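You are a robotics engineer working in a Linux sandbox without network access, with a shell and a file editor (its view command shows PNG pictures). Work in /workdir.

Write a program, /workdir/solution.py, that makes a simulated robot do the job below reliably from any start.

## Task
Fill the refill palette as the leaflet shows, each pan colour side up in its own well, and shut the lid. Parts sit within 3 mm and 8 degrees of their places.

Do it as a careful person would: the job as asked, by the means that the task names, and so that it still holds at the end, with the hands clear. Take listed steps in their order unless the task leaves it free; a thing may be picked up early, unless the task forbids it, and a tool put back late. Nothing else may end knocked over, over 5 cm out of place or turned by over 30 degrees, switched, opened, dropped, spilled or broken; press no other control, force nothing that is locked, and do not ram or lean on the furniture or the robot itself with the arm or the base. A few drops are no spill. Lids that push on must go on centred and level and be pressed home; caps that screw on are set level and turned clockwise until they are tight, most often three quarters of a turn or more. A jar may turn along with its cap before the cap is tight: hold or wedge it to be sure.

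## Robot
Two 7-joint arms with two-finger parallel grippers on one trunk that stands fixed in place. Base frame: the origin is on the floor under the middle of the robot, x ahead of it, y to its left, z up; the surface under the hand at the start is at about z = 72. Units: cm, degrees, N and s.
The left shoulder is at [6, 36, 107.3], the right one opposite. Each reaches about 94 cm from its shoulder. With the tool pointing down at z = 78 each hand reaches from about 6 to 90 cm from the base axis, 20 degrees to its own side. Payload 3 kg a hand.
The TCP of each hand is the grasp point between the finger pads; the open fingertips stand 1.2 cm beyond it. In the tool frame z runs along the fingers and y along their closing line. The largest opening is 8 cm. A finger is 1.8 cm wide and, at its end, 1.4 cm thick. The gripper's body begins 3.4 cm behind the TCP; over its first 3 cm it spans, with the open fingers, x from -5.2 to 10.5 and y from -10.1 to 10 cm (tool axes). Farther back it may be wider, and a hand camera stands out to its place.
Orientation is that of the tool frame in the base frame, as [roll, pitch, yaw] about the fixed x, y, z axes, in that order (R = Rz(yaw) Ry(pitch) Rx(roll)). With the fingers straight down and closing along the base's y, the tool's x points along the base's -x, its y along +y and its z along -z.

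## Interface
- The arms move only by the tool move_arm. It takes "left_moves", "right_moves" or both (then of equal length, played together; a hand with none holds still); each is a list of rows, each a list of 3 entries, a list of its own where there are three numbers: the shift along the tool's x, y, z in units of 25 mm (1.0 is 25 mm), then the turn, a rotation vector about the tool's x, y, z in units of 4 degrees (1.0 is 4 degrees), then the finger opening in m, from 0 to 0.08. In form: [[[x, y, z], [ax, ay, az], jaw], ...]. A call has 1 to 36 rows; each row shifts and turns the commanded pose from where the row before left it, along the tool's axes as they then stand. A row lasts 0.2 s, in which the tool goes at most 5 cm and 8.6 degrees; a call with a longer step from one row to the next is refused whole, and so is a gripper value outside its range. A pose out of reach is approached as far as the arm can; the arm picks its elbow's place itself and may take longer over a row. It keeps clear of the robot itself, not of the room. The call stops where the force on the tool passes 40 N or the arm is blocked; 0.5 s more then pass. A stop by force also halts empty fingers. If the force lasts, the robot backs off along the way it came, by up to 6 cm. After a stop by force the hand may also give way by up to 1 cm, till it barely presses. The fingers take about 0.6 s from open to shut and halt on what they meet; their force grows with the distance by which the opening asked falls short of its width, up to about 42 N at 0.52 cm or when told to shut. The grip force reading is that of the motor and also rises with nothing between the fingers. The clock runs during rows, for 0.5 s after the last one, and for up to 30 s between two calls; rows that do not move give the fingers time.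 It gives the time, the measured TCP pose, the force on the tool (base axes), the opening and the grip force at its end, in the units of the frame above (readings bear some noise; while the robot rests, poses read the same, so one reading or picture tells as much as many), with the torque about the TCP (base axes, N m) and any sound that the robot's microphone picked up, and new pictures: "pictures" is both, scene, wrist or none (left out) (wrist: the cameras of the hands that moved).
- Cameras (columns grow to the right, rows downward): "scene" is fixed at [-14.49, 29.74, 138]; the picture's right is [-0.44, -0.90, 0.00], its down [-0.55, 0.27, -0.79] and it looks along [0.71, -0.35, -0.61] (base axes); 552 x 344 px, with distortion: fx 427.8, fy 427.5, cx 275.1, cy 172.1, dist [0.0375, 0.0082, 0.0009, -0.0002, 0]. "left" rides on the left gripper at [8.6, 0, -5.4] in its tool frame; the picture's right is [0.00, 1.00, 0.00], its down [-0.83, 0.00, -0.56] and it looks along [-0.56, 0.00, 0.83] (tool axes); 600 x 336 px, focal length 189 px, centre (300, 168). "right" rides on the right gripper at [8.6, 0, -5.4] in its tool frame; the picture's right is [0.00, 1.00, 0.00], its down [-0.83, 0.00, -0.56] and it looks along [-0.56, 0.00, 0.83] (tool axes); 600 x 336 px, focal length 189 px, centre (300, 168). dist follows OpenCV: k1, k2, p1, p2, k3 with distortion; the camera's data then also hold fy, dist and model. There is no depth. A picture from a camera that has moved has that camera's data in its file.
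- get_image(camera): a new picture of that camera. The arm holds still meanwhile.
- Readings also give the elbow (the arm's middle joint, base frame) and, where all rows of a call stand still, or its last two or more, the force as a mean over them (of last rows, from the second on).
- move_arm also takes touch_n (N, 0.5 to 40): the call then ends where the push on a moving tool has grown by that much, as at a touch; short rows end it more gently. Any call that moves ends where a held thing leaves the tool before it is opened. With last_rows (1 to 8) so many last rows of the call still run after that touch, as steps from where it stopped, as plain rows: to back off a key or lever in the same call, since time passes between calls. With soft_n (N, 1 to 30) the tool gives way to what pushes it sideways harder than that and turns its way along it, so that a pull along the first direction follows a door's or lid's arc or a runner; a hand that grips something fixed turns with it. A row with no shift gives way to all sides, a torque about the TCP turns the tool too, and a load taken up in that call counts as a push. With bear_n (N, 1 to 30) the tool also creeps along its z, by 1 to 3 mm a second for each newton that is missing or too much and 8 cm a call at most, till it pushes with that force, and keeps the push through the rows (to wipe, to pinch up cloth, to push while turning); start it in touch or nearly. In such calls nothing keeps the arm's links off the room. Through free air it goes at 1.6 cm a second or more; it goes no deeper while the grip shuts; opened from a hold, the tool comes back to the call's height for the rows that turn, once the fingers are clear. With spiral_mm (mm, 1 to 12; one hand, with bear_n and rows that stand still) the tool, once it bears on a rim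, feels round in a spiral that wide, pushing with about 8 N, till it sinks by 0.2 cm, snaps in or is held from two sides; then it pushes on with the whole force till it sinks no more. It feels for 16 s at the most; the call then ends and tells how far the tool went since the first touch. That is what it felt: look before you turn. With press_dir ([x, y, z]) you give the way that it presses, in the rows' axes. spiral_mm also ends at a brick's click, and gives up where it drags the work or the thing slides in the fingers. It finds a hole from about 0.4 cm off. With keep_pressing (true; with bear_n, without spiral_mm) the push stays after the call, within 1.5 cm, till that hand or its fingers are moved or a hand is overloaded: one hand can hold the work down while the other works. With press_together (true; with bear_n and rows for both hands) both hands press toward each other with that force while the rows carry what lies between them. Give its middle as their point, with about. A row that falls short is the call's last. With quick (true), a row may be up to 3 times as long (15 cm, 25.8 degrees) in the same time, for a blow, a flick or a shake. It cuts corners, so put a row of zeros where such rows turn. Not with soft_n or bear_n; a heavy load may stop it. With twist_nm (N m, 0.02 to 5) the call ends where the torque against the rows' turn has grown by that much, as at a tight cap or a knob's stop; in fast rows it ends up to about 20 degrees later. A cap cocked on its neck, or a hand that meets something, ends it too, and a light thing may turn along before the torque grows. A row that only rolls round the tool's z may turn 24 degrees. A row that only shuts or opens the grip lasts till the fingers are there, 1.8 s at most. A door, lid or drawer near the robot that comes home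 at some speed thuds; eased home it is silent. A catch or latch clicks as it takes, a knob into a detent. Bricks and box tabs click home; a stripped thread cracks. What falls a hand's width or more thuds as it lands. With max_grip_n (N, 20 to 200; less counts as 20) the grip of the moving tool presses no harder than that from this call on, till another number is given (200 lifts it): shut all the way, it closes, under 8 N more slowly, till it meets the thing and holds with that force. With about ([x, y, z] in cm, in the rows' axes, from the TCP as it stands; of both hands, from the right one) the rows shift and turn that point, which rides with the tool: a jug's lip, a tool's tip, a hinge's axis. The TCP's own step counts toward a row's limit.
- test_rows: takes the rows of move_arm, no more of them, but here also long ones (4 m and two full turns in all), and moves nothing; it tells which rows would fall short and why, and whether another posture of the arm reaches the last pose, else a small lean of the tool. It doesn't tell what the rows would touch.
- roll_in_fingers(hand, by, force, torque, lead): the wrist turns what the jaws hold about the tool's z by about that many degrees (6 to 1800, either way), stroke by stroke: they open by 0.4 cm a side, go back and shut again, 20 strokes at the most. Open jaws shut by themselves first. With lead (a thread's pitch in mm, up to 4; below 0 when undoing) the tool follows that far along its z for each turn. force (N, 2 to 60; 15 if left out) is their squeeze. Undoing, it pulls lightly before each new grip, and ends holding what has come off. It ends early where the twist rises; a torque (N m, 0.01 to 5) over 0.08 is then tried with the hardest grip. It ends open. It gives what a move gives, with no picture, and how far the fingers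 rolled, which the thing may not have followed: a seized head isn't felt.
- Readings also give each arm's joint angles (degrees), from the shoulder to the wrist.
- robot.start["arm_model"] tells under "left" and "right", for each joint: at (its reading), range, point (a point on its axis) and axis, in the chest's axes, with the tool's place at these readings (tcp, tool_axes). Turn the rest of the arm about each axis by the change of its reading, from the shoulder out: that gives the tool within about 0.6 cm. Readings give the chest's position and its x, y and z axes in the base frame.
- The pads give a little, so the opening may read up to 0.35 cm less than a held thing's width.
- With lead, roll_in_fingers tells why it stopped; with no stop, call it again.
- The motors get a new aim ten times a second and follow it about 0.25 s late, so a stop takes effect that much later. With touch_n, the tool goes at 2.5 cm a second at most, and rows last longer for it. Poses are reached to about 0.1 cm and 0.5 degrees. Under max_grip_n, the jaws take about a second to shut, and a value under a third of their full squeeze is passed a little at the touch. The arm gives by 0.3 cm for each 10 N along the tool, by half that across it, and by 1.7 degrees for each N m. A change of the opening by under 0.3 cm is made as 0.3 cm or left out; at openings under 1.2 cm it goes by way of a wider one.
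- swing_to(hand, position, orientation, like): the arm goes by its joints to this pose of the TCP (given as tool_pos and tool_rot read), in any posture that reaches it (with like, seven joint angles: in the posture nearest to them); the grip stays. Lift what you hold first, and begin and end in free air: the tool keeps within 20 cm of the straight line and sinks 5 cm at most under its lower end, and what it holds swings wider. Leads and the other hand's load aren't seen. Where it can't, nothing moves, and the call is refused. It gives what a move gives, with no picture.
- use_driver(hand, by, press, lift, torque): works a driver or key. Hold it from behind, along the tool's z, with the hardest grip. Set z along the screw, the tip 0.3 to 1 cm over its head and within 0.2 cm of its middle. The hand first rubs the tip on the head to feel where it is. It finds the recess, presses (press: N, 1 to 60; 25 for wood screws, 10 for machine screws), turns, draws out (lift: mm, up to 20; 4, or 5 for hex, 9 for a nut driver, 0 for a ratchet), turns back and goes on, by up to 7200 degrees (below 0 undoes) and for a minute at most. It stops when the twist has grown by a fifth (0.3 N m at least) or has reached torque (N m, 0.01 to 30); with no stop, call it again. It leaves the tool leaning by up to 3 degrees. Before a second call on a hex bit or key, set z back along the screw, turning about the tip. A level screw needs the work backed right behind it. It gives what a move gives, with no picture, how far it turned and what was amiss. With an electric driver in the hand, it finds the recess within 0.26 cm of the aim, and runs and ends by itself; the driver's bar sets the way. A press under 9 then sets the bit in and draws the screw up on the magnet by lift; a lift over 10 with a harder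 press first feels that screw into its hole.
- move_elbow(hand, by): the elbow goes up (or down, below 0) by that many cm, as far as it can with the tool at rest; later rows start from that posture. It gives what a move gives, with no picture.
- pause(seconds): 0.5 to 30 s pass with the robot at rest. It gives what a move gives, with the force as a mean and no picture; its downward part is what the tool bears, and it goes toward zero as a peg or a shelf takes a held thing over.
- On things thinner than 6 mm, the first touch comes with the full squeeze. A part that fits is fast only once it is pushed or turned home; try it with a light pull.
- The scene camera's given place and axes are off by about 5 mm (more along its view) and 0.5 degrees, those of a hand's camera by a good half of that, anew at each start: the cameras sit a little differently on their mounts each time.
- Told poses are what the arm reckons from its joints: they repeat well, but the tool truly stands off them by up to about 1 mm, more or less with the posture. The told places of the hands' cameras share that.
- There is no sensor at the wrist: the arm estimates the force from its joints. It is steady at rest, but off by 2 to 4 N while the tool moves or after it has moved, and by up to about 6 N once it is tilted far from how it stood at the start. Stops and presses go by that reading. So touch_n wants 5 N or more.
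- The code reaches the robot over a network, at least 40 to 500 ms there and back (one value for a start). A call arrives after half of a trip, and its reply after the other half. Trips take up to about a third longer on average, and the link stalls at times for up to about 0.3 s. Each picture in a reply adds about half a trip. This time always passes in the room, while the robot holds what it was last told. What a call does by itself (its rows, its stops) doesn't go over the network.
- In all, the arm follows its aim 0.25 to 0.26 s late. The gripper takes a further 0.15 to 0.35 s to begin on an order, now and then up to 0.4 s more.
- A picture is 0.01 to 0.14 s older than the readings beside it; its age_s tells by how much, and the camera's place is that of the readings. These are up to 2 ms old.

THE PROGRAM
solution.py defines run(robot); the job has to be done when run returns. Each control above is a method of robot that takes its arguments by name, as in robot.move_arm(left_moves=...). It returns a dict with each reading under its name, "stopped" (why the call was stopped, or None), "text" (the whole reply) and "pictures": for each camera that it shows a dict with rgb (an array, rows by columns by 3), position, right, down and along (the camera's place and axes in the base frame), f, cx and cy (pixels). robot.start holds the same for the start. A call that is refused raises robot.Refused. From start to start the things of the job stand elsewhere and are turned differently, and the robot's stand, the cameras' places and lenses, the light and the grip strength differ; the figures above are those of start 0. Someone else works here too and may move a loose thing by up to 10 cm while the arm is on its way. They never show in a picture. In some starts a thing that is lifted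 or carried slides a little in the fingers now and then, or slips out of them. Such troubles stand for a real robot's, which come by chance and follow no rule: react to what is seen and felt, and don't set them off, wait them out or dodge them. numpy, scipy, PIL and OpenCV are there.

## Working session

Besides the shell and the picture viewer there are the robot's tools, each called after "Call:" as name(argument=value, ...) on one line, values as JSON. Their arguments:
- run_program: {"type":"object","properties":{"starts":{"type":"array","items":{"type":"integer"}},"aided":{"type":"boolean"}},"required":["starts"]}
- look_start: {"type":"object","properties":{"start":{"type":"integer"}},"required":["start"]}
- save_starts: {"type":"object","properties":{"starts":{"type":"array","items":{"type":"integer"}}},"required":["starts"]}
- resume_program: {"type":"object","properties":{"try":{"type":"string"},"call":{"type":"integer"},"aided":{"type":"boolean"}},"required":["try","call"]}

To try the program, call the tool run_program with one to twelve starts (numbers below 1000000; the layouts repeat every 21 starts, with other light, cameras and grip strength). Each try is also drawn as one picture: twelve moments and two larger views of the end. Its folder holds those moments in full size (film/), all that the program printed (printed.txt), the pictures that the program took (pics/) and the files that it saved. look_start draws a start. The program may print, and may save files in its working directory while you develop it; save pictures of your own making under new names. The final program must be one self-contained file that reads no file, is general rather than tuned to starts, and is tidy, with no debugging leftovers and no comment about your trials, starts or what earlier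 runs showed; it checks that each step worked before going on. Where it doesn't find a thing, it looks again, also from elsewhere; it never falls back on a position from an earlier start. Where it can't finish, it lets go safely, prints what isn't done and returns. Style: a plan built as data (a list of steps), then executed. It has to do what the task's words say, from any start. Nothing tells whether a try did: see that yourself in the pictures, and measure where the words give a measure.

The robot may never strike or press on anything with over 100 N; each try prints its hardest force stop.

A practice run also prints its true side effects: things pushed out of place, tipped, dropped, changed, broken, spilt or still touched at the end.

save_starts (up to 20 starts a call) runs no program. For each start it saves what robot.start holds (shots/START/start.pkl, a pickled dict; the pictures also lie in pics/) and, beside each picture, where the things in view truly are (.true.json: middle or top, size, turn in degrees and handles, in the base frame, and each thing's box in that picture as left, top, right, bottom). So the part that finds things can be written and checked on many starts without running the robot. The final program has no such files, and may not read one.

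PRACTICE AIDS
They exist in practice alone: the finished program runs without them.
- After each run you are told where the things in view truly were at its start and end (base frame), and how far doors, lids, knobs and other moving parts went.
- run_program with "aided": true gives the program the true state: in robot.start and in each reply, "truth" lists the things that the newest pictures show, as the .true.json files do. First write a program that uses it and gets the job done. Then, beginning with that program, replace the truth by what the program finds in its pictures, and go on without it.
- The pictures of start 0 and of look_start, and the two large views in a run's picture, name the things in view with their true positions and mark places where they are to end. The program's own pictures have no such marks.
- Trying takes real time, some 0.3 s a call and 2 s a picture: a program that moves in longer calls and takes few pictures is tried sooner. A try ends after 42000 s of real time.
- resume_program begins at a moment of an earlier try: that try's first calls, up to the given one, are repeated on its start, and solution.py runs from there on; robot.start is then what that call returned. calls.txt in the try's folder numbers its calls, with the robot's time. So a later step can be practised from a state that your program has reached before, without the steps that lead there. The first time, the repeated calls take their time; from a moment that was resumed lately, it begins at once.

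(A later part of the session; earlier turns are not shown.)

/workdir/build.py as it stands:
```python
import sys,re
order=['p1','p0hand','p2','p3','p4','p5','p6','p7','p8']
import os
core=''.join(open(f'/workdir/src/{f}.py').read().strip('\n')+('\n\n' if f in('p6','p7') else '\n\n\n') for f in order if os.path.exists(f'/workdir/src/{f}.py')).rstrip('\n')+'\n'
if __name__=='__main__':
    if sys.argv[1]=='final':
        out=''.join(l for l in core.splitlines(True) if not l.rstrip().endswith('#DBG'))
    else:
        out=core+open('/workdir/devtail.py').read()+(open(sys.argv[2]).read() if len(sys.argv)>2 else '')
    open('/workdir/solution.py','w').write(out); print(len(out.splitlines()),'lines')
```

View /workdir/runs/017_start8/film.png

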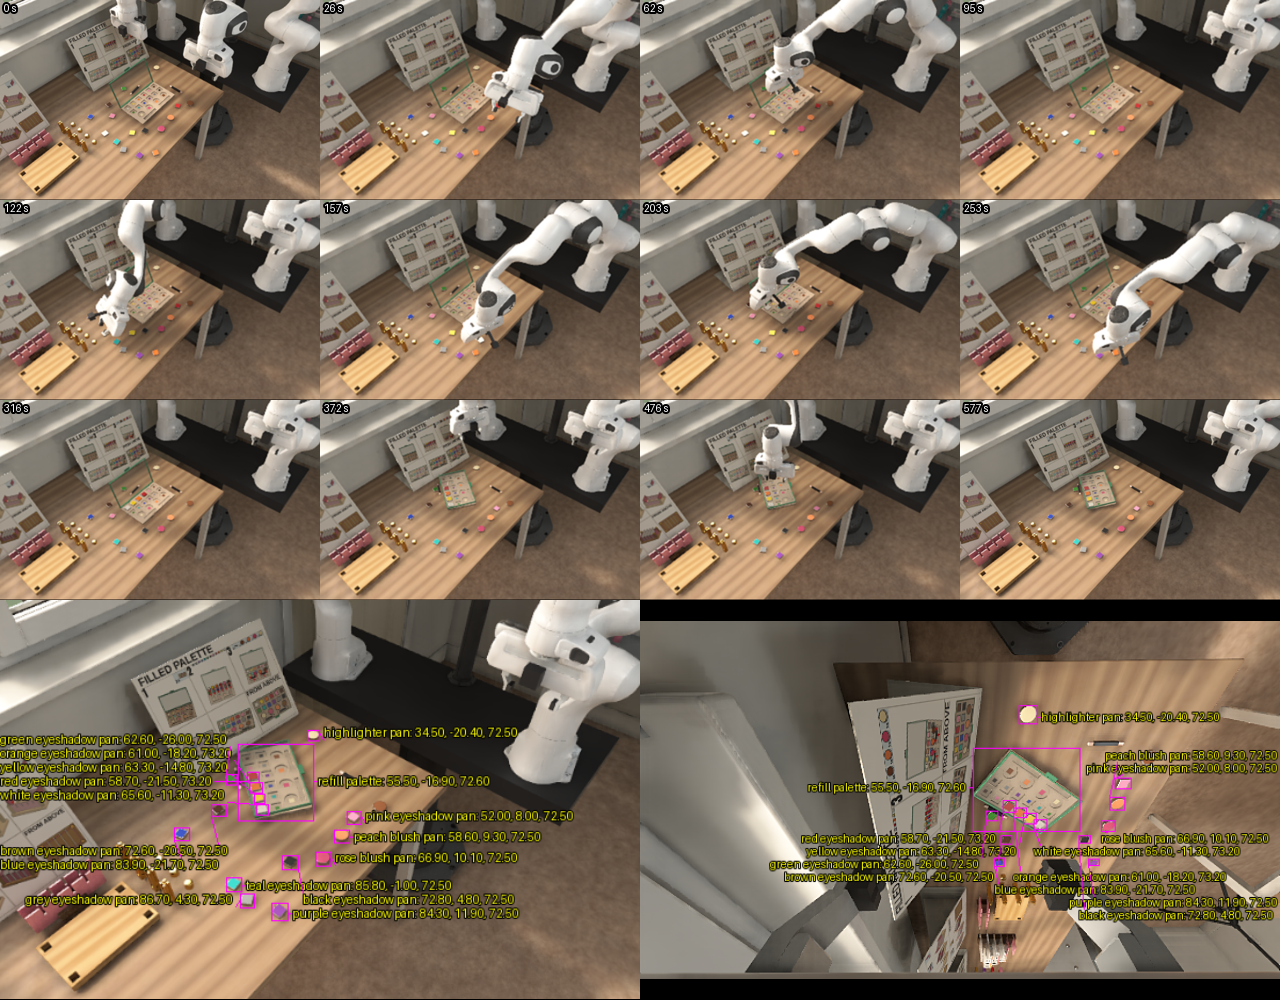

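```bash
cd /workdir && ls && ls runs 2>/dev/null | tail; cat lg; cat rs; cat dev0.py; wc -l src/*
```

```text
build.py
cal0.py
cal1.py
dev0.py
devtail.py
lg
lib0.py
pics
rs
runs
shots
solution.py
sq
src
src_c3
src_c5a
src_c6a
src_c6b
start0
sub.py
t1.py
t10.py
t11.py
t12.py
t13.py
t14.py
t15.py
t16.py
t17.py
t18.py
t19.py
t2.py
t20.py
t21.py
t3.py
t4.py
t5.py
t6.py
t7.py
t8.py
t9.py
v
vis0.py
x1.py
x2.py
x3.py
xdrop.py
xflip.py
014_start1
014_start3
014_start7
014_start9
015_start18
016_start2
017_start4
017_start5
017_start6
017_start8
#!/bin/bash
# lg RUN FROM TO [pattern] : log lines by call number, trimmed
awk -v a=$2 -v b=$3 '{n=substr($1,2)+0; if(n>=a&&n<=b)print}' /workdir/runs/$1/log.txt | grep -E "${4:-.}" | sed -E 's/\[[-0-9., ]+\] sw/sw/; s/None t/t/; s/ +/ /g; s/\[ /[/g; s/ \]/]/g; s/stopped in row ([0-9]+) \([a-z ]+\): the force on the tool changed[^;]*;[^t]*the commanded pose is now the measured one/TOUCH\1/; s/; the commanded pose is now the measured one//; s/array//g; s/Grip\(tilt=(-?[0-9]+), shift=([0-9.]+), bite=([0-9.]+)\)/G\1,\2/' | cut -c1-${W:-190}
#!/bin/bash
# rs RUNPREFIX : notable events per run
for d in /workdir/runs/$1*; do r=$(basename $d); echo "== $r"; /workdir/lg $r 0 9999 "${2:-FOUND|SLIP|TROUBLE|STAGE|lid now|real|click|Error}" | sed -E 's/ into its well//; s/set the //; s/stopped in row.*//; s/^(\[[0-9]+\]) play.*(click|thud)/\1 \2/' | cut -c1-${W:-130}; done
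import sys,pickle,time,os
from build import core
exec(compile(core+open('/workdir/devtail.py').read(),'core','exec'))
from vis0 import survey,load
np.set_printoptions(suppress=True,linewidth=200,precision=2)
TR=pickle.load(open('/workdir/v/truth.pkl','rb'))
def views_of(S,tags,mount=np.zeros(6)): return [View(S[t],S[t]['reading'][S[t]['cam']+'_width'],mount) for t in tags]
SV=['s0','s1','s2','s3','s4','s5']
def save(name,im): cv2.imwrite('/workdir/v/'+name+'.png',np.nan_to_num(im).clip(0,255).astype('u1')[:,:,::-1])
def tile(ims,n):
    ims=list(ims)
    while len(ims)%n: ims.append(ims[0]*0)
    return np.vstack([np.hstack(ims[i:i+n]) for i in range(0,len(ims),n)])
def drawbox(im,v,b,col):
    c=b.corners(); p=v.project(c)
    for i in range(8):
        for j in (1,2,4):
            if not i&j and ((c[[i,i|j]]-v.position)@v.axes[:,2]>1).all(): cv2.line(im,tuple((p[i]*8).astype(int).tolist()),tuple((p[i|j]*8).astype(int).tolist()),col,1,cv2.LINE_AA,3)
import glob,json
from PIL import Image
def record(run):
    """start, calls with pictures restored"""
    st,calls=pickle.load(open(f'/workdir/runs/{run}/rec.pkl','rb'))
    files=sorted(f for f in glob.glob(f'/workdir/runs/{run}/pics/*.png') if not os.path.basename(f).startswith('000')); files.sort(key=lambda f:int(os.path.basename(f).split('_')[0]))
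    i=0
    for n,kw,o in calls:
        for c,p in (o.get('pictures') or {}).items():
            p['rgb']=np.array(Image.open(files[i]).convert('RGB')); p['file']=files[i]; i+=1
    return st,calls
class Replay:
    class Refused(Exception): pass
    def __init__(s,run): s.start,s.calls=record(run); s.i=0
    def __getattr__(s,n):
        def call(**kw):
            m,k,o=s.calls[s.i]; assert m==n,(s.i,m,n); s.i+=1; return o
        return call
def fk(model,q):
    P=np.array(model['point'],float); A=np.array(model['axis'],float); tcp=np.array(model['tcp'],float)
    for i in range(7):
        R=Rotation.from_rotvec(A[i]*(q[i]-model['at'][i]),degrees=True).as_matrix()
        P[i+1:]=(P[i+1:]-P[i])@R.T+P[i]; A[i+1:]=A[i+1:]@R.T; tcp=R@(tcp-P[i])+P[i]
    return P,A,tcp
def world_job(w,run='009_start5'):
    class R: start=pickle.load(open(f'/workdir/runs/{run}/rec.pkl','rb'))[0]
    job=Job(R); job.palette=w['palette']; job.lid=w['lid']; job.leaflet=w['leaflet']; job.light=w['light']
    job.clutter=[Box(*b) for b in w['clutter']]; job.loose={x:w['loose'][x.name] for x in WELLS if x.name in w['loose']}
    job.safe_places=np.array(w.get("safe") or [s[:2] for s in job.loose.values()])
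    return job
def topview(job,k=5,extra=()):
    im=np.full((110*k,100*k,3),255,'u1')
    def px(p): return np.stack([(p[...,0]-15)*k,(55-p[...,1])*k],-1)
    def box(b,col,fill=False):
        h=cv2.convexHull((px(b.corners())*8).astype(np.int32))
        cv2.polylines(im,[h],True,col,1,cv2.LINE_AA,3)
    for b in sorted(job.clutter,key=lambda b:b.corners()[:,2].max()):
        h=(b.corners()[:,2].max()-72)/18; box(b,(int(255*h),0,int(255*(1-h))))
    for b in job.upright()+job.tray_boxes(): box(b,(120,120,120))
    box(lid_box(job.palette,job.lid),(0,160,0))
    for w,s in job.loose.items():
        h=cv2.convexHull((px(job.part_box(w,s).corners())*8).astype(np.int32)); cv2.fillConvexPoly(im,h,w.colour,cv2.LINE_AA,3); box(job.part_box(w,s),(0,0,0))
    for a in job.hands: cv2.circle(im,tuple(px(a.shoulder).astype(int).tolist()),80*k,(200,200,0),1)
    return im
def why(job,hand,pose,boxes,opening):
    pose=np.atleast_2d(pose); fingers=FINGER_BALLS+[0,opening/2,0,-0.35]
    balls=np.vstack([HAND_BALLS,fingers,fingers*[1,-1,1,1]]); axes=tool_axes(pose)
    links,th,slack=hand.links(pose,axes)
    c=np.concatenate([pose[:,None,:3]+balls[:,:3]@axes.transpose(0,2,1),links],1)[0]; r=np.r_[balls[:,3],np.full(links.shape[1],th)]
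    d=np.array([b.distance(c)-r for b in boxes]); i,j=np.unravel_index(d.argmin(),d.shape)
    return 'slack %.0f room %.2f box %s half %s ball %s'%(slack[0],d[i,j],boxes[i].middle.round(0),boxes[i].half.round(1),balls[j].round(1) if j<len(balls) else 'link%d'%(j-len(balls)))
WN={w.name.split()[0]:w for w in WELLS}
import re,functools
@functools.lru_cache(4)
def rec(run):
    st,calls=pickle.load(open(f'/workdir/runs/{run}/rec.pkl','rb'))
    files=sorted(f for f in glob.glob(f'/workdir/runs/{run}/pics/*.png') if not os.path.basename(f).startswith('000')); files.sort(key=lambda f:int(os.path.basename(f).split('_')[0]))
    i=0
    for n,kw,o in calls:
        for c,p in (o.get('pictures') or {}).items(): p['file']=files[i]; i+=1
    S=pickle.load(open(f'/workdir/runs/{run}/states.pkl','rb'))
    return st,calls,S
def pic(run,call,spare=0.0,mount=None):
    """view taken by call number `call` as the log counts"""
    st,calls,S=rec(run); n,kw,o=calls[call-1]; cam=kw['camera']; p=dict(o['pictures'][cam]); p['rgb']=np.array(Image.open(p['file']).convert('RGB'))
    prev=next(c[2] for c in calls[call-1::-1] if cam+'_width' in c[2])
    if mount is None:
        later=[k for k in S if k>=call]; mount=S[min(later) if later else max(S)][1]['mounts'][cam=='right']
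    v=View(p,prev[cam+'_width']+spare,mount); v.cam=cam; v.reading=prev; return v
def rect(v,spot,half=2.4,step=0.02,mask=False):
    w=copy.copy(v)
    if not mask: w.shown=np.ones_like(v.shown)
    return np.nan_to_num(w.colours(to_world(np.asarray(spot,float),grid(np.broadcast_to(half,2),step)))).clip(0,255)[::-1].copy()
def mark(im,half,circ=False,step=0.02,col=(0,255,0)):
    for p in outline(half,circ)[0][::2]: cv2.circle(im,(int(round(im.shape[1]//2+p[0]/step)),int(round(im.shape[0]//2-p[1]/step))),1,col,-1)
    return im
def fits(run):
    out=[]
    for l in open(f'/workdir/runs/{run}/log.txt'):
        m=re.match(r'\[(\d+)\] fit (\w+) \[(.*?)\] \[(.*?)\] (\S+) (\S+) (\S+)',l)
        if m: out.append((int(m[1]),{'square':SQUARE,'round':ROUND,'stick':STICK}[m[2]],np.array(m[3].split(),float),float(m[6]),float(m[7])))
    return out
     5 src/p0hand.py
   215 src/p1.py
   490 src/p2.py
   235 src/p3.py
    96 src/p4.py
   172 src/p5.py
   294 src/p6.py
   283 src/p7.py
   148 src/p8.py
  1938 total
```

```bash
cd /workdir && cat src/p3*.py
```

```text
# -------------------------------------------------------------- the arm's room
#
# A pose of a hand is (x, y, z, heading, tilt): the TCP, the heading of the side
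# that bears the camera, and how far that side is raised.


def tool_axes(poses):
    poses = np.asarray(poses, float)
    return turned("z", poses[..., 3]) @ np.diag([1.0, -1, -1]) @ turned("y", poses[..., 4])


def rods(*parts):
    """Balls (x, y, z, radius) along rods that are given as (end, end, radius)."""
    balls = []
    for a, b, radius in parts:
        count = int(np.ceil(np.linalg.norm(np.subtract(b, a)) / max(radius, 0.9))) + 1
        balls += [(*point, radius) for point in np.linspace(a, b, count)]
    return np.array(balls)


HAND_BALLS = rods(
    ((0, -8.2, -5.5), (0, 8.2, -5.5), 2.1), ((0, -8.2, -8.2), (0, 8.2, -8.2), 2.1),
    *[((x, y, -4.3), (x, y, -9.4), 1.0) for x in (-1.2, 1.2) for y in (-9.3, 9.3)],
    *[((-4.6, -1.2, z), (-4.6, 1.2, z), 0.65) for z in (-4.8, -6.0, -7.2)],
    ((2, 0, -7), (8, 0, -6.6), 1.3), ((9.4, -0.4, -6.3), (9.4, 0.4, -6.3), 1.9),
    ((0, 0, -13), (0, 0, -23), 4.7), ((-3, 3, -13.2), (-4.4, 4.4, -13.2), 2.9))
FINGER_BALLS = rods(*[((x, y, 0.85), (x, y, -0.8), 0.35) for x in (-0.55, 0.55) for y in (0.35, 1.1)],
                    ((0, 1.0, -1.4), (0, 1.7, -3.0), 1.0))


SWIVEL = 13.0         # how far the elbow may swing out of the arm's upright plane
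ELBOW_LIMIT = -36.5   # a wall runs close along the robot's right side
WALL = Box.spanning(ORIGIN, LEVEL, (-60, -90, 0), (140, -48, 200))


class Arm:
    """What an arm reaches and where its links are, with the elbow up."""

    def __init__(self, name, start):
        model = start["arm_model"][name]
        joints = np.array(model["point"], float)
        self.name = name
        self.side = 1 if name == "left" else -1
        self.shoulder = joints[0] + start["chest position"]
        self.model = (np.array(model["at"], float), np.vstack([joints, model["tcp"]]) + start["chest position"],
                      unit(np.array(model["axis"], float)))
        self.upper, self.lower, _ = np.linalg.norm(joints[[3, 4, 6]] - joints[[0, 3, 4]], axis=1)
        across = np.cross(model["axis"][5], model["axis"][6])
        self.offset = abs((joints[6] - joints[4]) @ across)
        self.stem = abs((model["tcp"] - joints[4]) @ model["axis"][6])
        self.crook = np.arccos(abs(unit(joints[4] - joints[3]) @ model["axis"][4]))
        self.roll_range = model["range"][6]
        self.rest = np.array([34.0, self.side * 35.0, 114.0, 180.0, 0.0])
        self.mishaps = []   # poses that did not work out

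    def misgivings(self, poses):
        """An extra cost for poses like those that did not work out."""
        return sum(8.0 * (effort(poses, mishap) < HOVER + 1.5) for mishap in self.mishaps)

    def chain(self, postures):
        """For rows of joint angles: the elbow, its swivel out of the arm's upright plane, and the Jacobian."""
        angles, points, axes = self.model
        points, axes = np.tile(points, (len(postures), 1, 1)), np.tile(axes, (len(postures), 1, 1))
        for k, angle in enumerate((postures - angles).T):
            turn = Rotation.from_rotvec(-axes[:, k] * angle[:, None], degrees=True).as_matrix()
            points[:, k + 1:] = (points[:, k + 1:] - points[:, k, None]) @ turn + points[:, k, None]
            axes[:, k + 1:] = axes[:, k + 1:] @ turn
        line, elbow = unit(points[:, 4] - self.shoulder), points[:, 3] - self.shoulder
        up = unit([0, 0, 1] - line * line[:, 2:])
        swivel = np.degrees(np.arctan2(self.side * (np.cross(up, line) * elbow).sum(1), (up * elbow).sum(1)))
        jacobian = np.concatenate([np.cross(axes, points[:, 7:] - points[:, :7]) / 100, axes], 2).transpose(0, 2, 1)
        return points[:, 3], swivel, jacobian

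    def swivelled(self, posture, swivels):
        """The postures that leave the tool where it is, with the elbow at these swivels."""
        postures = np.tile(posture, (len(swivels), 1))
        for _ in range(25):
            _, swivel, jacobian = self.chain(postures)
            idle = np.linalg.svd(jacobian)[2][:, -1]
            rate = self.chain(postures + idle)[1] - swivel
            postures += idle * np.clip((swivels - swivel) / rate, -4, 4)[:, None]
        return postures

    def elbow_strain(self, postures, poses):
        """For each posture and each row, how far the elbow will be from where it belongs; over 1 is too far."""
        axes = tool_axes(poses)
        turns = Rotation.from_matrix(axes[1:] @ axes[:-1].transpose(0, 2, 1)).as_rotvec()
        strains = []
        for twist in np.c_[np.diff(poses[:, :3], axis=0) / 100, turns]:
            for _ in range(2):
                elbow, swivel, jacobian = self.chain(postures)
                postures = postures + np.degrees(np.linalg.pinv(jacobian) @ twist) / 2
            strains.append(np.maximum(np.abs(swivel) / SWIVEL, 1 - (elbow[:, 1] - ELBOW_LIMIT) / 4))
        return np.transpose(strains)

    def links(self, poses, axes):
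        """Balls along the wrist and the forearm, and by how many degrees (or the like) each pose is within reach."""
        down = axes[..., 2]
        knuckle = poses[:, :3] - self.stem * down
        level = unit((knuckle - self.shoulder) * [1, 1, 0])
        forearm = unit(level + [0, 0, -0.3])
        for _ in range(4):
            aim = forearm + 0.25 * level + [0, 0, 0.12]
            outward = unit(aim - (aim * down).sum(-1, keepdims=True) * down)
            wrist = knuckle - self.offset * outward
            span = np.linalg.norm(wrist - self.shoulder, axis=-1, keepdims=True)
            line = (wrist - self.shoulder) / span
            bend = self.crook + np.arccos(np.clip(
                (self.lower ** 2 + span ** 2 - self.upper ** 2) / (2 * self.lower * span), -1, 1))
            forearm = line * np.cos(bend) - unit([0, 0, 1] - line * line[:, 2:]) * np.sin(bend)
        expected = poses[:, 3] - 180 - np.degrees(np.arctan2(level[:, 1], level[:, 0]))
        roll = np.degrees(np.arctan2(-(outward * axes[..., 1]).sum(-1), -(outward * axes[..., 0]).sum(-1)))
        roll = self.side * (expected + wrap(roll - expected))
        pitch = np.degrees(np.arctan2((forearm * outward).sum(-1), (forearm * down).sum(-1)))
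        slack = np.min([roll - self.roll_range[0] - 10, self.roll_range[1] - 10 - roll, pitch, 160 - pitch,
                        (self.upper + self.lower - 0.5 - span[:, 0]) * 8, (span[:, 0] - 27) * 4,
                        ((outward * level).sum(-1) - 0.3) * 100], 0)
        centres = []
        for twist in np.radians([-20, 0, 20]):   # the elbow may stand a little to one side
            out = outward * np.cos(twist) + np.cross(outward, down) * np.sin(twist)
            wrist, bulge = knuckle - self.offset * out, np.cross(out, down)
            centres += [wrist + k * bulge for k in (0, 4, 8)] + [wrist + 4 * out]
            centres += [wrist - k * forearm + max(0, 7 - k / 4) * bulge for k in (6, 12, 18, 24, 30)]
        self.expected_roll = roll  #DBG
        return np.stack(centres, 1), 5.2, slack

    def check(self, poses, boxes, opening, load=(), least=0.0):
        """For each pose the clearance to the boxes and the joints' slack; with less than `least` it is out of reach."""
        poses = np.atleast_2d(poses)
        fingers = FINGER_BALLS + [0, opening / 2, 0, -0.35]   # the camera guides the fingers closely
        balls = np.vstack([HAND_BALLS, fingers, fingers * [1, -1, 1, 1], np.reshape(load, (-1, 4))])
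        axes = tool_axes(poses)
        links, thickness, slack = self.links(poses, axes)
        centres = np.concatenate([poses[:, None, :3] + balls[:, :3] @ axes.transpose(0, 2, 1), links], 1)
        radii = np.r_[balls[:, 3], np.full(links.shape[1], thickness)]
        low, high = (centres - radii[:, None]).min(1), (centres + radii[:, None]).max(1)
        body = np.r_[:len(HAND_BALLS), len(balls):len(radii)]
        room = np.minimum((centres[:, body, 2] - radii[body]).min(1) - TABLE, 5.0)
        for box in boxes:
            extent = np.abs(box.axes) @ box.half + 5.0
            near = (slack > least) & (low < box.middle + extent).all(1) & (high > box.middle - extent).all(1)
            if near.any():
                room[near] = np.minimum(room[near], (box.distance(centres[near]) - radii).min(1))
        return np.where(slack > least, room, -np.inf), slack


def effort(a, b):
    """How far it is from pose to pose, with turns counted as the hand's ends feel them."""
    change = np.asarray(b) - a
    return np.linalg.norm(change[..., :3], axis=-1) + 0.2 * np.linalg.norm(change[..., 3:], axis=-1)


def between(a, b, step):
    return np.linspace(a, b, int(np.ceil(effort(a, b) / step)) + 1)


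# The tries at a way: the least room along it, then the count, rises and leans of the poses that it may pass.
LOW_SEARCHES = [(1.5, 1500, (0,), (0,)), (1.1, 6000, (0, 0, 1.5), (-12, 0, 15, 30))]
FREE_SEARCHES = [(margin, count, (0, 0, 0, 2, 4, 8, 14, 20, 26), (0,)) for margin, count in ((1.5, 250), (0.7, 900))]


def scatter(ends, count, rises, leans):
    """Random poses about and between two ends, raised and tilted by these amounts."""
    dice = np.random.default_rng(0)
    near = dice.integers(2, size=count)
    shares = dice.random((count, 2)) * (dice.random((count, 2)) < 0.5)
    poses = ends[near] + shares[:, [0, 0, 0, 1, 1]] * (ends[1 - near] - ends[near])
    poses[:, :2] += dice.normal(size=(count, 2)) * dice.choice([0, 3, 10, 18, 18], (count, 1))
    poses[:, 2] = np.minimum(poses[:, 2] + dice.choice(rises, count), 116)
    poses[:, 3] += dice.normal(size=count) * dice.choice([0, 0, 30, 60], count)
    poses[:, 4] += dice.choice(leans, count)
    return np.unique(poses, axis=0)


def cheapest_chain(nodes, passable, cost):
    """The cheapest chain of nodes from the first to the second; links are tested only when they promise well."""
    links = effort(nodes[:, None], nodes)
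    links = links <= np.sort(links, 1)[:, :20][:, -1:]
    links[:2] = True
    a, b = np.nonzero(np.triu(links | links.T, 1))
    costs, tested = cost(nodes[a], nodes[b]), np.zeros(len(a), bool)
    while True:
        graph = csr_matrix((costs, (a, b)), (len(nodes),) * 2)
        (out, back), (_, onward) = dijkstra(graph, directed=False, indices=(0, 1), return_predecessors=True)
        if np.isinf(out[1]):
            return None
        promise = np.where(tested, np.inf, costs + np.minimum(out[a] + back[b], out[b] + back[a]))
        if promise.min() > out[1] + 1e-6:
            chain = [0]
            while chain[-1] != 1:
                chain.append(onward[chain[-1]])
            return nodes[chain]
        batch = np.argsort(promise)[:50]
        costs[batch[~passable(nodes[a[batch]], nodes[b[batch]])]] = np.inf
        tested[batch] = True


def find_way(room, start, goal, carrying):
    """Poses that lead from start to goal, with `room(poses)` left all along; None if there are none.

    A hand that carries stays low where it can, so that what slips out has no far way to fall.
    """
    ends = np.array([start, goal], float)
    end_room = np.maximum(room(ends), -3.0) - 0.25

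    def passable(a, b, margin):
        """For pairs of poses, by halving; only close to an end in a tight place may the way be as tight."""
        a, b = np.broadcast_arrays(np.atleast_2d(a), np.atleast_2d(b))
        free = np.ones(len(a), bool)
        for parts in 2 ** np.arange(1, 9):
            unsure = free & (effort(a, b) > 0.6 * parts)
            if unsure.any():
                shares = np.arange(1, parts, 2)[:, None] / parts
                poses = (a[unsure, None] + shares * (b - a)[unsure, None]).reshape(-1, 5)
                need = np.minimum((end_room + 0.08 * effort(poses[:, None], ends)).min(1), margin)
                free[unsure] = (room(poses) > need).reshape(-1, len(shares)).all(1)
        return free

    def cost(a, b):
        rise = np.maximum((a[:, 2] + b[:, 2]) / 2 - ends[:, 2].min(), 0)
        return (effort(a, b) + 3) * (1 + carrying * rise)

    if passable(start, goal, 1.5):
        return [goal]
    for margin, *spread in LOW_SEARCHES * carrying + FREE_SEARCHES:
        nodes = scatter(ends, *spread)
        nodes = nodes[(room(nodes) > margin + 0.05) & (effort(nodes[:, None], ends).min(1) > 0)]
        chain = cheapest_chain(np.vstack([ends, nodes]), partial(passable, margin=margin), cost)
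        if chain is not None:
            way = []
            while len(chain) > 1:
                chain = chain[1 + np.flatnonzero(np.r_[True, passable(chain[0], chain[1:], margin)[1:]])[-1]:]
                way.append(chain[0])
            return way
    return None
```

```bash
cd /workdir && cat src/p5.py src/p6.py
```

```text
# ------------------------------------------------------------------- the hands


GUARD = 8.0    # the push, in N, at which a hand stops where it may meet something


class Trouble(Exception):
    """A step did not go as planned."""


class Slipped(Trouble):
    """A well's part has left the fingers near a place."""

    def __init__(self, well, place):
        super().__init__("the part slipped out")
        self.well, self.place = well, place


class Hand(Arm):
    """One arm of the robot, with its gripper and its camera."""

    def __init__(self, name, robot):
        super().__init__(name, robot.start)
        self.robot = robot
        self.mount = np.zeros(6)
        self.calibrated = False
        self.jaw = 8.0
        self.hold = None
        self.clicks = 0
        self.note(robot.start)

    def note(self, reading):
        self.reading = reading
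        self.axes = Rotation.from_euler("xyz", reading[f"{self.name}_tool_rot"], degrees=True).as_matrix()
        self.width = reading[f"{self.name}_width"]
        self.clicks += "click" in (reading.get("heard") or "")
        tcp = np.array(reading[f"{self.name}_tool_pos"], float)
        outward = np.degrees(np.arctan2(*(tcp - self.shoulder)[1::-1]))
        about = 180 + outward + self.side * reading[f"{self.name}_joint angles"][6]
        heading = np.degrees(np.arctan2(self.axes[0, 1], -self.axes[1, 1]))
        self.pose = np.array([*tcp, about + wrap(heading - about), np.degrees(np.arcsin(self.axes[2, 0]))])
        if self.hold and (self.width < 0.4 or "left the tool" in (reading["stopped"] or "")):
            well, self.hold = self.hold.well, None
            log('SLIP', well.name, self.pose, reading['stopped'], reading['time_s'])  #DBG
            raise Slipped(well, at_height(self.pose, DECK))

    def play(self, poses, **options):
        """Go through poses that lie one row apart. Returns why the arm stopped, if it did."""
        tcps = np.vstack([self.pose, *poses])[:, :3]
        axes = np.concatenate([self.axes[None], tool_axes(poses)])
        shifts = np.einsum("nij,ni->nj", axes[:-1], np.diff(tcps, axis=0)) / 2.5
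        turns = Rotation.from_matrix(axes[:-1].transpose(0, 2, 1) @ axes[1:]).as_rotvec(degrees=True) / 4
        rows = [[shift, turn, self.jaw / 100] for shift, turn in zip(shifts.tolist(), turns.tolist())]
        for first in range(0, len(rows), 36):
            self.note(self.robot.move_arm(**{f"{self.name}_moves": rows[first:first + 36]}, **options))
            if self.reading["stopped"]:
                break
        log('play', self.name, len(rows), self.pose, 'err', self.pose - poses[-1], self.width, self.reading[self.name + '_wrist_force'], self.reading['stopped'], 't', self.reading['time_s'], 'sw', self.chain(np.array([self.reading[self.name + '_joint angles']]))[1][0], 'ey', self.reading[self.name + '_elbow'][1], 'twist', self.links(self.pose[None], self.axes[None]) and self.reading[self.name + '_joint angles'][6] - self.expected_roll[0], self.reading.get('heard') or '')  #DBG
        return self.reading["stopped"]

    def straight(self, goal, step=1.0, **options):
        return self.play(np.vstack([between(self.pose, goal, step)[1:-1], goal]), **options)

    def lead(self, goal, step=1.0, **options):
        """Go straight to a pose where nothing should be in the way."""
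        self.expect_free(self.straight(goal, step, **options))

    def expect_free(self, stopped):
        if stopped:
            raise Trouble(f"the {self.name} hand was stopped: {stopped}")

    def settle(self, goal, tolerance):
        """Take out what friction in the joints has left over."""
        for _ in range(3):
            if effort(self.pose, goal) < tolerance:
                break
            self.lead(goal, touch_n=GUARD)

    def travel(self, goal, boxes, opening=None, inland=None):
        """Go to a pose around the boxes, slowly where they are near; a part is carried where `inland` is over 0."""
        widest = self.width if opening is None else max(self.width, opening)
        load = self.hold.move.grip.load(self.hold.well.shape) if self.hold else ()
        least = min(self.check([self.pose, goal], [], widest)[1].min() - 2, 0)

        def room(poses):
            clear = inland(poses) + 1.5 if self.hold else np.full(len(poses), np.inf)
            over = clear > -3
            if over.any():
                clear[over] = np.minimum(clear[over], self.check(poses[over], boxes, widest, load, least)[0])
            return clear

        way = find_way(room, self.pose, goal, self.hold is not None)
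        if way is None:
            self.mishaps.append(goal)
            raise Trouble(f"the {self.name} hand finds no way")
        log('way', np.array(way).round(1).tolist())  #DBG
        poses = []
        for a, b in zip([self.pose] + way, way):
            fine = between(a, b, 0.2)
            pace = np.clip(1.5 * ndimage.minimum_filter1d(room(fine), 41), 1.0, 3.0 if self.hold else 4.2)
            rows = np.maximum(effort(a, b) / pace, np.abs(b - a)[3:].sum() / 7.5)
            clock = np.r_[0, np.cumsum(rows[1:] / (len(fine) - 1))] if len(fine) > 1 else np.zeros(1)
            shares = np.interp(np.linspace(0, clock[-1], int(clock[-1]) + 2), clock, np.linspace(0, 1, len(fine)))
            poses += [a + share * (b - a) for share in shares[1:]] + [b]
        if opening is not None:
            self.jaw = opening
        while poses:
            count = self.mind_elbow(poses)
            self.expect_free(self.play(np.array(poses[:count])))
            poses = poses[count:]
        self.settle(goal, 0.5)
        if effort(self.pose, goal) > 1.0:
            self.mishaps.append(goal)
            raise Trouble(f"the {self.name} hand fell short")

    def mind_elbow(self, poses):
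        """Set the elbow so that it stays where it belongs along these rows. Returns for how many it will."""
        now = np.array(self.reading[f"{self.name}_joint angles"], float)
        postures, poses = now[None], np.vstack([self.pose, poses])
        strains = self.elbow_strain(postures, poses)
        if strains.max() > 1:
            postures = np.vstack([now, self.swivelled(now, np.linspace(-0.9, 0.9, 7) * SWIVEL)])
            strains = self.elbow_strain(postures, poses)
        lasting = np.cumprod(strains <= 1, axis=1).sum(1)
        best = np.argmax(lasting - np.minimum(strains.max(1), 3) / 4)
        if best:
            log('elbow', self.chain(postures)[1].round(1), lasting, strains.max(1), best, postures[best] - now)  #DBG
            self.swing_elbow(postures[0], postures[best])
        return max(lasting[best], 4)

    def swing_elbow(self, now, wanted):
        """Change the posture with the tool at rest; a wide swing lets the tool dip, so near the table it is parted."""
        first, last = self.chain(np.array([now, wanted]))[1]
        parts = int(np.abs(wanted - now).max() / 16) + 1 if self.pose[2] < TABLE + 7 else 1
        place = {"position": self.reading[f"{self.name}_tool_pos"], "orientation": self.reading[f"{self.name}_tool_rot"]}
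        for posture in self.swivelled(now, np.linspace(first, last, parts + 1)[1:]):
            before = self.pose  #DBG
            self.note(self.robot.swing_to(hand=self.name, like=posture.tolist(), **place))
            log('swung', parts, self.pose - before, self.reading[self.name + '_joint angles'] - posture, self.reading['stopped'], self.reading['time_s'])  #DBG
            self.expect_free(self.reading["stopped"])

    def set_jaws(self, opening, shift=ORIGIN):
        """Open or shut the fingers and wait for them; 0 grips gently. Meanwhile the hand shifts, in its own axes."""
        self.jaw = opening
        for first in (shift, ORIGIN, ORIGIN):
            before = self.width
            rows = [[np.divide(step, 2.5).tolist(), [0, 0, 0], opening / 100] for step in [first] + [ORIGIN] * 3]
            self.note(self.robot.move_arm(**{f"{self.name}_moves": rows}, max_grip_n=20))
            log('jaws', opening, self.width, self.reading[self.name + '_grasp_force'], self.reading['stopped'], self.pose)  #DBG
            gripping = opening == 0 and self.reading[f"{self.name}_grasp_force"] > 14
            if gripping or abs(self.width - opening) < 0.15 or abs(self.width - before) < 0.03:
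                break

    def look(self, spare=0.0):
        """A new view; `spare` uncovers that much more between the fingers."""
        picture = self.robot.get_image(camera=self.name)["pictures"][self.name]
        return View(picture, self.width + spare, self.mount)

    def from_world(self, spot):
        """A level thing's spot relative to the hand."""
        return np.r_[(spot[:3] - self.pose[:3]) @ self.axes, spot[3] - self.pose[3]]

    def to_world(self, held):
        return np.r_[self.pose[:3] + self.axes @ held[:3], held[3] + self.pose[3]]


def looking(target, headings, tilt, distance):
    """Poses whose camera has the target at that distance, in the free part of its picture."""
    poses = np.array([(0, 0, 0, heading, tilt) for heading in headings], float)
    poses[:, :3] = target[:3] - tool_axes(poses) @ (CAMERA + distance * unit(CAMERA_AXES @ [0, -0.15, 1]))
    return poses

# --------------------------------------------------------------------- the job

# Where the left hand takes its first pictures, above everything on the table.
SURVEY = np.array([(38, 20, 102, 180, 20), (38, -4, 102, 180, 20), (56, -4, 102, 160, 20), (58, 16, 102, 100, 15),
                   (72, 26, 102, 10, 32), (82, 6, 102, -15, 32), (76, -12, 102, -30, 32)], float)
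SURVEY_SHIFTS = np.array([(0, 0, 0, 0, 0), (-4, 5, 0, 25, 0), (-3, -3, 1, -20, 0)])   # to look from elsewhere
WORK_MIDDLE, WORK_HALF = np.array([58.0, 8.0]), np.array([38.0, 44.0])
TIPPED = 55.0    # the lid's angle while parts are fetched from behind it
SEARCHES = 6     # how often a lost part is looked for
ARM_MOUNT = Box.spanning(ORIGIN, LEVEL, (-10, -55, 60), (19, 55, 74.5))
UNSEEN = Box.spanning(ORIGIN, LEVEL, (20, -80, TABLE), (130, 80, 98.5))


class Job:
    def __init__(self, robot):
        self.robot = robot
        self.hands = [Hand("left", robot), Hand("right", robot)]
        self.active = self.hands[0]
        self.palette = self.lid = self.light = self.leaflet = None
        self.lid_open = 0.0
        self.clutter = []
        self.loose = {}      # well -> spot of its part
        self.lost = {}       # well -> where its part was before it was lost from sight
        self.searches = Counter()
        self.inverted = set()   # wells whose loose part lies upside down
        self.seated = set()
        self.surveys = 0
        self.safe_places = np.zeros((0, 2))   # places that are known to be on the table

    # ------------------------------------------------------------ moving about

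    def part_box(self, well, spot):
        return Box.standing(spot, well.shape.half)

    def well_spot(self, well, palette=None):
        """Where the top of a seated part is."""
        palette = self.palette if palette is None else palette
        return spot_in(palette, well.place, palette[2] + well.shape.height)

    def astray(self, well):
        """Whether a loose part rests on something other than the bare table."""
        return well in self.loose and self.loose[well][2] > TABLE + well.shape.height + 0.01

    def tray_boxes(self, exact=False):
        """The tray as one block or, for fingers that have to come down on it, piece by piece."""
        if exact:
            return [Box.standing(at_height(self.palette, DECK - 0.25), TRAY)] + [
                self.part_box(well, self.well_spot(well) - (0, 0, 0.25, 0)) for well in self.seated]
        return [Box.standing(at_height(self.palette, FLOOR + 1.0 if self.seated else DECK), TRAY)]

    def obstacles(self, hand, but=None, lid=None, tray=True):
        """All that a hand has to keep clear of, `but` one well's part."""
        other = -hand.side
        boxes = [WALL, ARM_MOUNT, Box.spanning(ORIGIN, LEVEL, (0, other * 35 - 12, 112), (42, other * 35 + 12, 150))]
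        if self.lid is None:
            return boxes + [UNSEEN]
        boxes += self.clutter + [self.part_box(well, spot) for well, spot in self.loose.items() if well is not but]
        if lid is not False:
            boxes += lid_boxes(self.palette, self.lid if lid is None else lid)
        return boxes + self.upright() + (self.tray_boxes(self.astray(but)) if tray else [])

    def inland(self, points):
        """How far points lie inside the piece of the table that things are known to stand on."""
        known = [self.safe_places, to_world(self.palette, TRAY * [(1, 1), (1, -1), (-1, 1), (-1, -1)])[:, :2]]
        if self.leaflet is not None:
            known.append(to_world(self.leaflet, [(side * (LEAFLET_WIDTH / 2 - 3), 0) for side in (-1, 1)])[:, :2])
        sides = ConvexHull(np.vstack(known)).equations
        return -(points[:, :2] @ sides[:, :2].T + sides[:, 2]).max(1)

    def go(self, hand, pose, opening=None, but=None, more=()):
        if hand is not self.active:
            self.active.travel(self.active.rest, [*self.obstacles(self.active), *more], 8.0)
            self.active = hand
        hand.travel(pose, [*self.obstacles(hand, but), *more], opening, self.inland)

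    def raise_hands(self):
        for hand in sorted(self.hands, key=lambda hand: hand.pose[0]):
            hand.lead(np.r_[hand.pose[:2], max(hand.pose[2], 110), hand.pose[3:]], 3.0)
            hand.travel(hand.rest, [WALL, UNSEEN], 8.0)

    # ----------------------------------------------------------------- looking

    def vantages(self, hand, target, distances, tilts=(0, 15, 30)):
        """Free poses from which a hand's camera sees the target, past the lid if that can be."""
        headings = np.arange(-120, 420, 15)
        poses = np.vstack([looking(target, headings, tilt, distance) for distance in distances for tilt in tilts])
        room, slack = hand.check(poses, self.obstacles(hand), 8.0)
        cameras = poses[:, :3] + tool_axes(poses) @ CAMERA
        sight = lid_box(self.palette, self.lid).distance(np.linspace(target[:3], cameras, 40)[3:]).min(0)
        free = (room > 2.2) & (slack > 5) & (poses[:, 2] > TABLE + 5)
        return poses[free & (sight > 1.0) if (free & (sight > 1.0)).sum() > 8 else free]

    def look_around(self, target, count, distances=(17, 21, 26)):
        """Views of a target from headings that lie apart, taken with the working hand if it can."""
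        options = [(hand, self.vantages(hand, target, distances))
                   for hand in sorted(self.hands, key=lambda hand: hand is not self.active)]
        hand, poses = max(options, key=lambda option: min(len(np.unique(option[1][:, 3] % 360)), 10))
        views, headings = [], []
        while len(poses) and len(views) < count:
            alike = sum(np.maximum(80 - np.abs(wrap(poses[:, 3] - heading)), 0) for heading in headings)
            pose = poses[np.argmin(effort(hand.pose, poses) / 2 + poses[:, 2] + poses[:, 4] / 2 + alike / 2)]
            self.go(hand, pose, 8.0)
            views.append(hand.look())
            headings.append(pose[3])
            poses = poses[np.abs(wrap(poses[:, 3] - pose[3])) > 20]
        if not views:
            raise Trouble("no hand gets a view of it")
        return views

    def calibrate_hand(self, hand, views=()):
        """Find how a hand's camera sits, from near views of the palette at headings far apart."""
        views = list(views)
        poses = self.vantages(hand, self.palette, (16, 19, 23, 28), (0, 15))
        if len(poses):
            low, high = poses[:, 3].min(), poses[:, 3].max()
            spare = max(high - low - 200, 0) / 2
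            wanted = sorted(np.linspace(low + spare, high - spare, 4), reverse=hand.pose[3] > (low + high) / 2)
            for heading in wanted:
                self.go(hand, poses[np.argmin(np.abs(poses[:, 3] - heading) / 3 + poses[:, 2])], 8.0)
                views.append(hand.look())
        result = calibrate(views, self.palette, hand.mount, self.seated)
        log('calibrate', hand.name, result)  #DBG
        if result is None:
            raise Trouble("the palette's chips do not show")
        self.palette, hand.mount = result
        hand.calibrated = True
        return views

    def calibrate_right_hand(self):
        self.find_palette_again(self.look_around(self.palette, 1))
        self.calibrate_hand(self.hands[1])

    def upright(self):
        """The leaflet, as a list of boxes."""
        return [] if self.leaflet is None else [leaflet_box(self.leaflet, 20.0)]

    def sight_parts(self, views, middle, half, shapes=(SQUARE, ROUND, STICK)):
        """Finds on the table; what only shows through the lid's pane counts for less."""
        finds = []
        for lid, discount in (([lid_box(self.palette, self.lid)], 0), (lid_boxes(self.palette, self.lid)[1:], 0.15)):
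            clear = [view.without(self.upright() + lid) for view in views]
            finds += [replace(find, score=find.score - discount)
                      for find in search_parts(clear, middle, half, self.light, TABLE, shapes)]
        solid = self.upright() + self.tray_boxes() + [ARM_MOUNT]
        return [find for find in finds if min(box.distance(find.spot[:3]) for box in solid) > 0.4]

    def note_lid(self, views):
        lid = find_lid(views, self.palette, self.light)
        if lid is None:
            raise Trouble("the lid is not to be seen")
        self.lid, self.lid_open = lid, max(lid, self.lid_open)

    def take_stock(self, views):
        """Work out from these views where the lid, the leaflet, the loose parts and other things stand."""
        self.light = tray_light(views, self.palette)
        self.note_lid(views)
        self.leaflet = find_leaflet([view.without(lid_boxes(self.palette, self.lid)[1:]) for view in views],
                                    self.light, self.palette)
        odd = {well: spot for well, spot in self.loose.items() if well in self.inverted or self.astray(well)}
        finds = [find for find in self.sight_parts(views, WORK_MIDDLE, WORK_HALF)
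                 if all(apart(find.spot, spot) > 1.9 for spot in odd.values())]
        found = assign_parts(finds, [well for well in WELLS if well not in {*self.seated, *odd}], self.loose)
        self.loose = {**odd, **{well: find.spot for well, find in found.items()}}
        self.lost = {well: place for well, place in self.lost.items() if well not in found}
        flat = self.tray_boxes() + [self.part_box(well, spot) for well, spot in self.loose.items()]
        known = flat + self.upright() + [lid_box(self.palette, self.lid)]
        self.clutter = find_clutter([view.without(known) for view in views], self.light, flat)
        self.safe_places = np.vstack([self.safe_places, *[find.spot[:2] for find in found.values() if find.score > 0.25]])
        log('found', self.palette, self.lid, self.leaflet, len(self.clutter), {w.name[:3]: (f.spot.round(1).tolist(), round(f.score, 2), round(f.mismatch(w.colour), 2)) for w, f in found.items()})  #DBG

    def survey(self):
        """Find the palette, its lid, the parts and what else stands on the table."""
        hand, views = self.hands[0], []
        self.surveys += 1
        for pose in SURVEY + SURVEY_SHIFTS[(self.surveys - 1) % len(SURVEY_SHIFTS)]:
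            self.go(hand, pose, 8.0)
            views.append(hand.look())
        palette, fit = spot_palette(views, WORK_MIDDLE, WORK_HALF - 12, range(0, 360, 3), self.seated)
        log('survey', palette, fit)  #DBG
        if fit < 0.5:
            raise Trouble("the palette is not to be seen")
        self.palette = spot_palette(views, palette, (1, 1), palette[3] + np.arange(-2, 2.1, 0.5), self.seated)[0]
        self.take_stock(views)
        for spot in sorted(self.loose.values(), key=lambda spot: -apart(spot, hand.shoulder)):
            if apart(spot, hand.shoulder) > 70 and all(apart(spot, view.position) > 17 for view in views):
                outward = unit(spot[:2] - hand.shoulder[:2])
                pose = np.r_[hand.shoulder[:2] + 86 * outward, 102, bearing(outward), 32]
                if hand.check(pose, self.obstacles(hand), 8.0)[0] > 2:
                    self.go(hand, pose)
                    views.append(hand.look())
        if not hand.calibrated:
            views = self.calibrate_hand(hand, views)
        keep('survey', views)  #DBG
        self.take_stock(views)

    def find_palette_again(self, views, reach=12):
        turns = np.arange(-3 * reach, 3 * reach + 1, 2)
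        palette, fit = spot_palette(views, self.palette, (reach, reach), self.palette[3] + turns, self.seated)
        log('palette again', palette, palette - self.palette, fit)  #DBG
        if fit < 0.5:
            raise Trouble("the palette is not to be seen")
        if apart(palette, self.palette) > 0.4 or abs(palette[3] - self.palette[3]) > 2:
            self.palette = palette

    def unhidden(self, views):
        return [view.without(self.upright() + lid_boxes(self.palette, self.lid)[1:]) for view in views]

    def place_palette(self, views, well):
        """Take up small shifts of the palette from near views."""
        fits = [fit for view in views if (fit := fit_palette(view, self.palette, self.seated, well)) is not None]
        if fits:
            self.palette = at_height(np.mean(fits, 0), FLOOR)

    def in_well(self, well, spot, highest):
        top = self.well_spot(well)
        return (apart(spot, top) < 0.3 and spot[2] > top[2] - 0.45
                and highest < top[2] + (0.08 if well.shape is STICK else 0.3))

    def shows_seated(self, views, well):
        """Whether at least two of these views show a part lying level on the floor of its well."""
        top = self.well_spot(well)
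        views = [view for view in views if view.shows(top)]
        log('seated finds', well.name, [(round(f.score, 2), round(f.mismatch(well.colour), 2)) for f in search_parts(views, top, (0.5, 0.5), self.light, FLOOR, (well.shape,))] if views else None)  #DBG
        if len(views) < 2 or not any(find.passes_for(well) for find in search_parts(
                views, top, (0.5, 0.5), self.light, FLOOR, (well.shape,))):
            return False
        spot, highest, fit = fit_askew(views, well.shape, top)
        log('seated?', well.name, to_local(self.well_spot(well), spot), highest - self.well_spot(well)[2], fit, len(views), fit > 0.4 and self.in_well(well, spot, highest))  #DBG
        return fit > 0.4 and self.in_well(well, spot, highest)

    def locate(self, views, well, middle, half):
        """Take note of a part that may lie on anything, either way up, within `half` of `middle`, if it shows."""
        shape = well.shape
        finds = [find for base in (TABLE, FLOOR, DECK, FLOOR + 1.0)
                 for find in search_parts(views, middle, (half, half), self.light, base, (shape,))
                 if base == TABLE or self.tray_boxes()[0].distance(find.spot[:3]) < 2.0]
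        flaws = {find: find.mismatch(well.colour) for find in finds if find.passes_for(well)}
        flaws |= {find: 0.25 for find in finds if find.is_tin() and shape is not STICK}
        best, most = None, 0.33
        likely = sorted((find for find in flaws if not self.taken(find.spot)), key=lambda find: flaws[find] - find.score)
        for find in likely[:8]:
            inverted = not find.passes_for(well)
            spot, highest, fit = fit_askew(views, shape, find.spot, inverted)
            log('candidate', inverted, find.spot, find.score, flaws[find], find.shine, spot, highest, fit)  #DBG
            ground = FLOOR if (np.abs(to_local(self.palette, spot)[:2]) < TRAY).all() else TABLE
            if fit - flaws[find] / 2 > most and spot[2] > ground + shape.height - 0.45 and not self.taken(spot):
                best, most = (spot, highest, inverted), fit - flaws[find] / 2
        if best:
            self.note_part(well, *best)

    def taken(self, spot):
        """Whether a known part lies at a spot."""
        known = [*self.loose.values(), *map(self.well_spot, self.seated)]
        return any(apart(spot, other) < 0.9 and spot[2] < other[2] + 0.45 for other in known)

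    def note_part(self, well, spot, highest, inverted):
        """Take note of a part as seated, as level on the table, or as astray."""
        log('FOUND', well.name, spot, highest, inverted)  #DBG
        level = TABLE + well.shape.height
        del self.lost[well]
        if inverted:
            self.inverted.add(well)
        if self.in_well(well, spot, highest) and not inverted:
            self.seated.add(well)
        elif highest < level + 0.45:
            self.loose[well] = at_height(spot, level)
        else:
            self.loose[well] = at_height(spot, max(spot[2], level + 0.1))

    def lose(self, well, place):
        self.loose.pop(well, None)
        self.seated.discard(well)
        self.inverted.discard(well)
        self.lost[well], self.searches[well] = place, 0

    def find_again(self, well):
        """Look for a lost part, each time in another way: where it was, all over the table, on the tray."""
        lap, way = divmod(self.searches[well], 3)
        self.searches[well] += 1
        if way == 1:
            return self.survey()
        place, count, half = (self.palette, 4, 17) if way else (self.lost[well], 3, 13)
        views = self.look_around(place, count + lap, (24, 30) if lap else (17, 21, 26))
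        self.place_palette(views, well)
        views, half = self.unhidden(views), half + 7 * lap
        standing, score = max((search_standing(views, well.shape, place, half, self.light, base)
                               for base in (TABLE, FLOOR, DECK)), key=lambda result: result[1])
        log('standing', standing, score)  #DBG
        if self.shows_seated(views, well):
            self.note_part(well, self.well_spot(well), FLOOR, False)
        elif score > 0.62 and well.shape is not STICK:
            self.topple(well, standing, (0, 180))
        else:
            self.locate(views, well, place, half)
```

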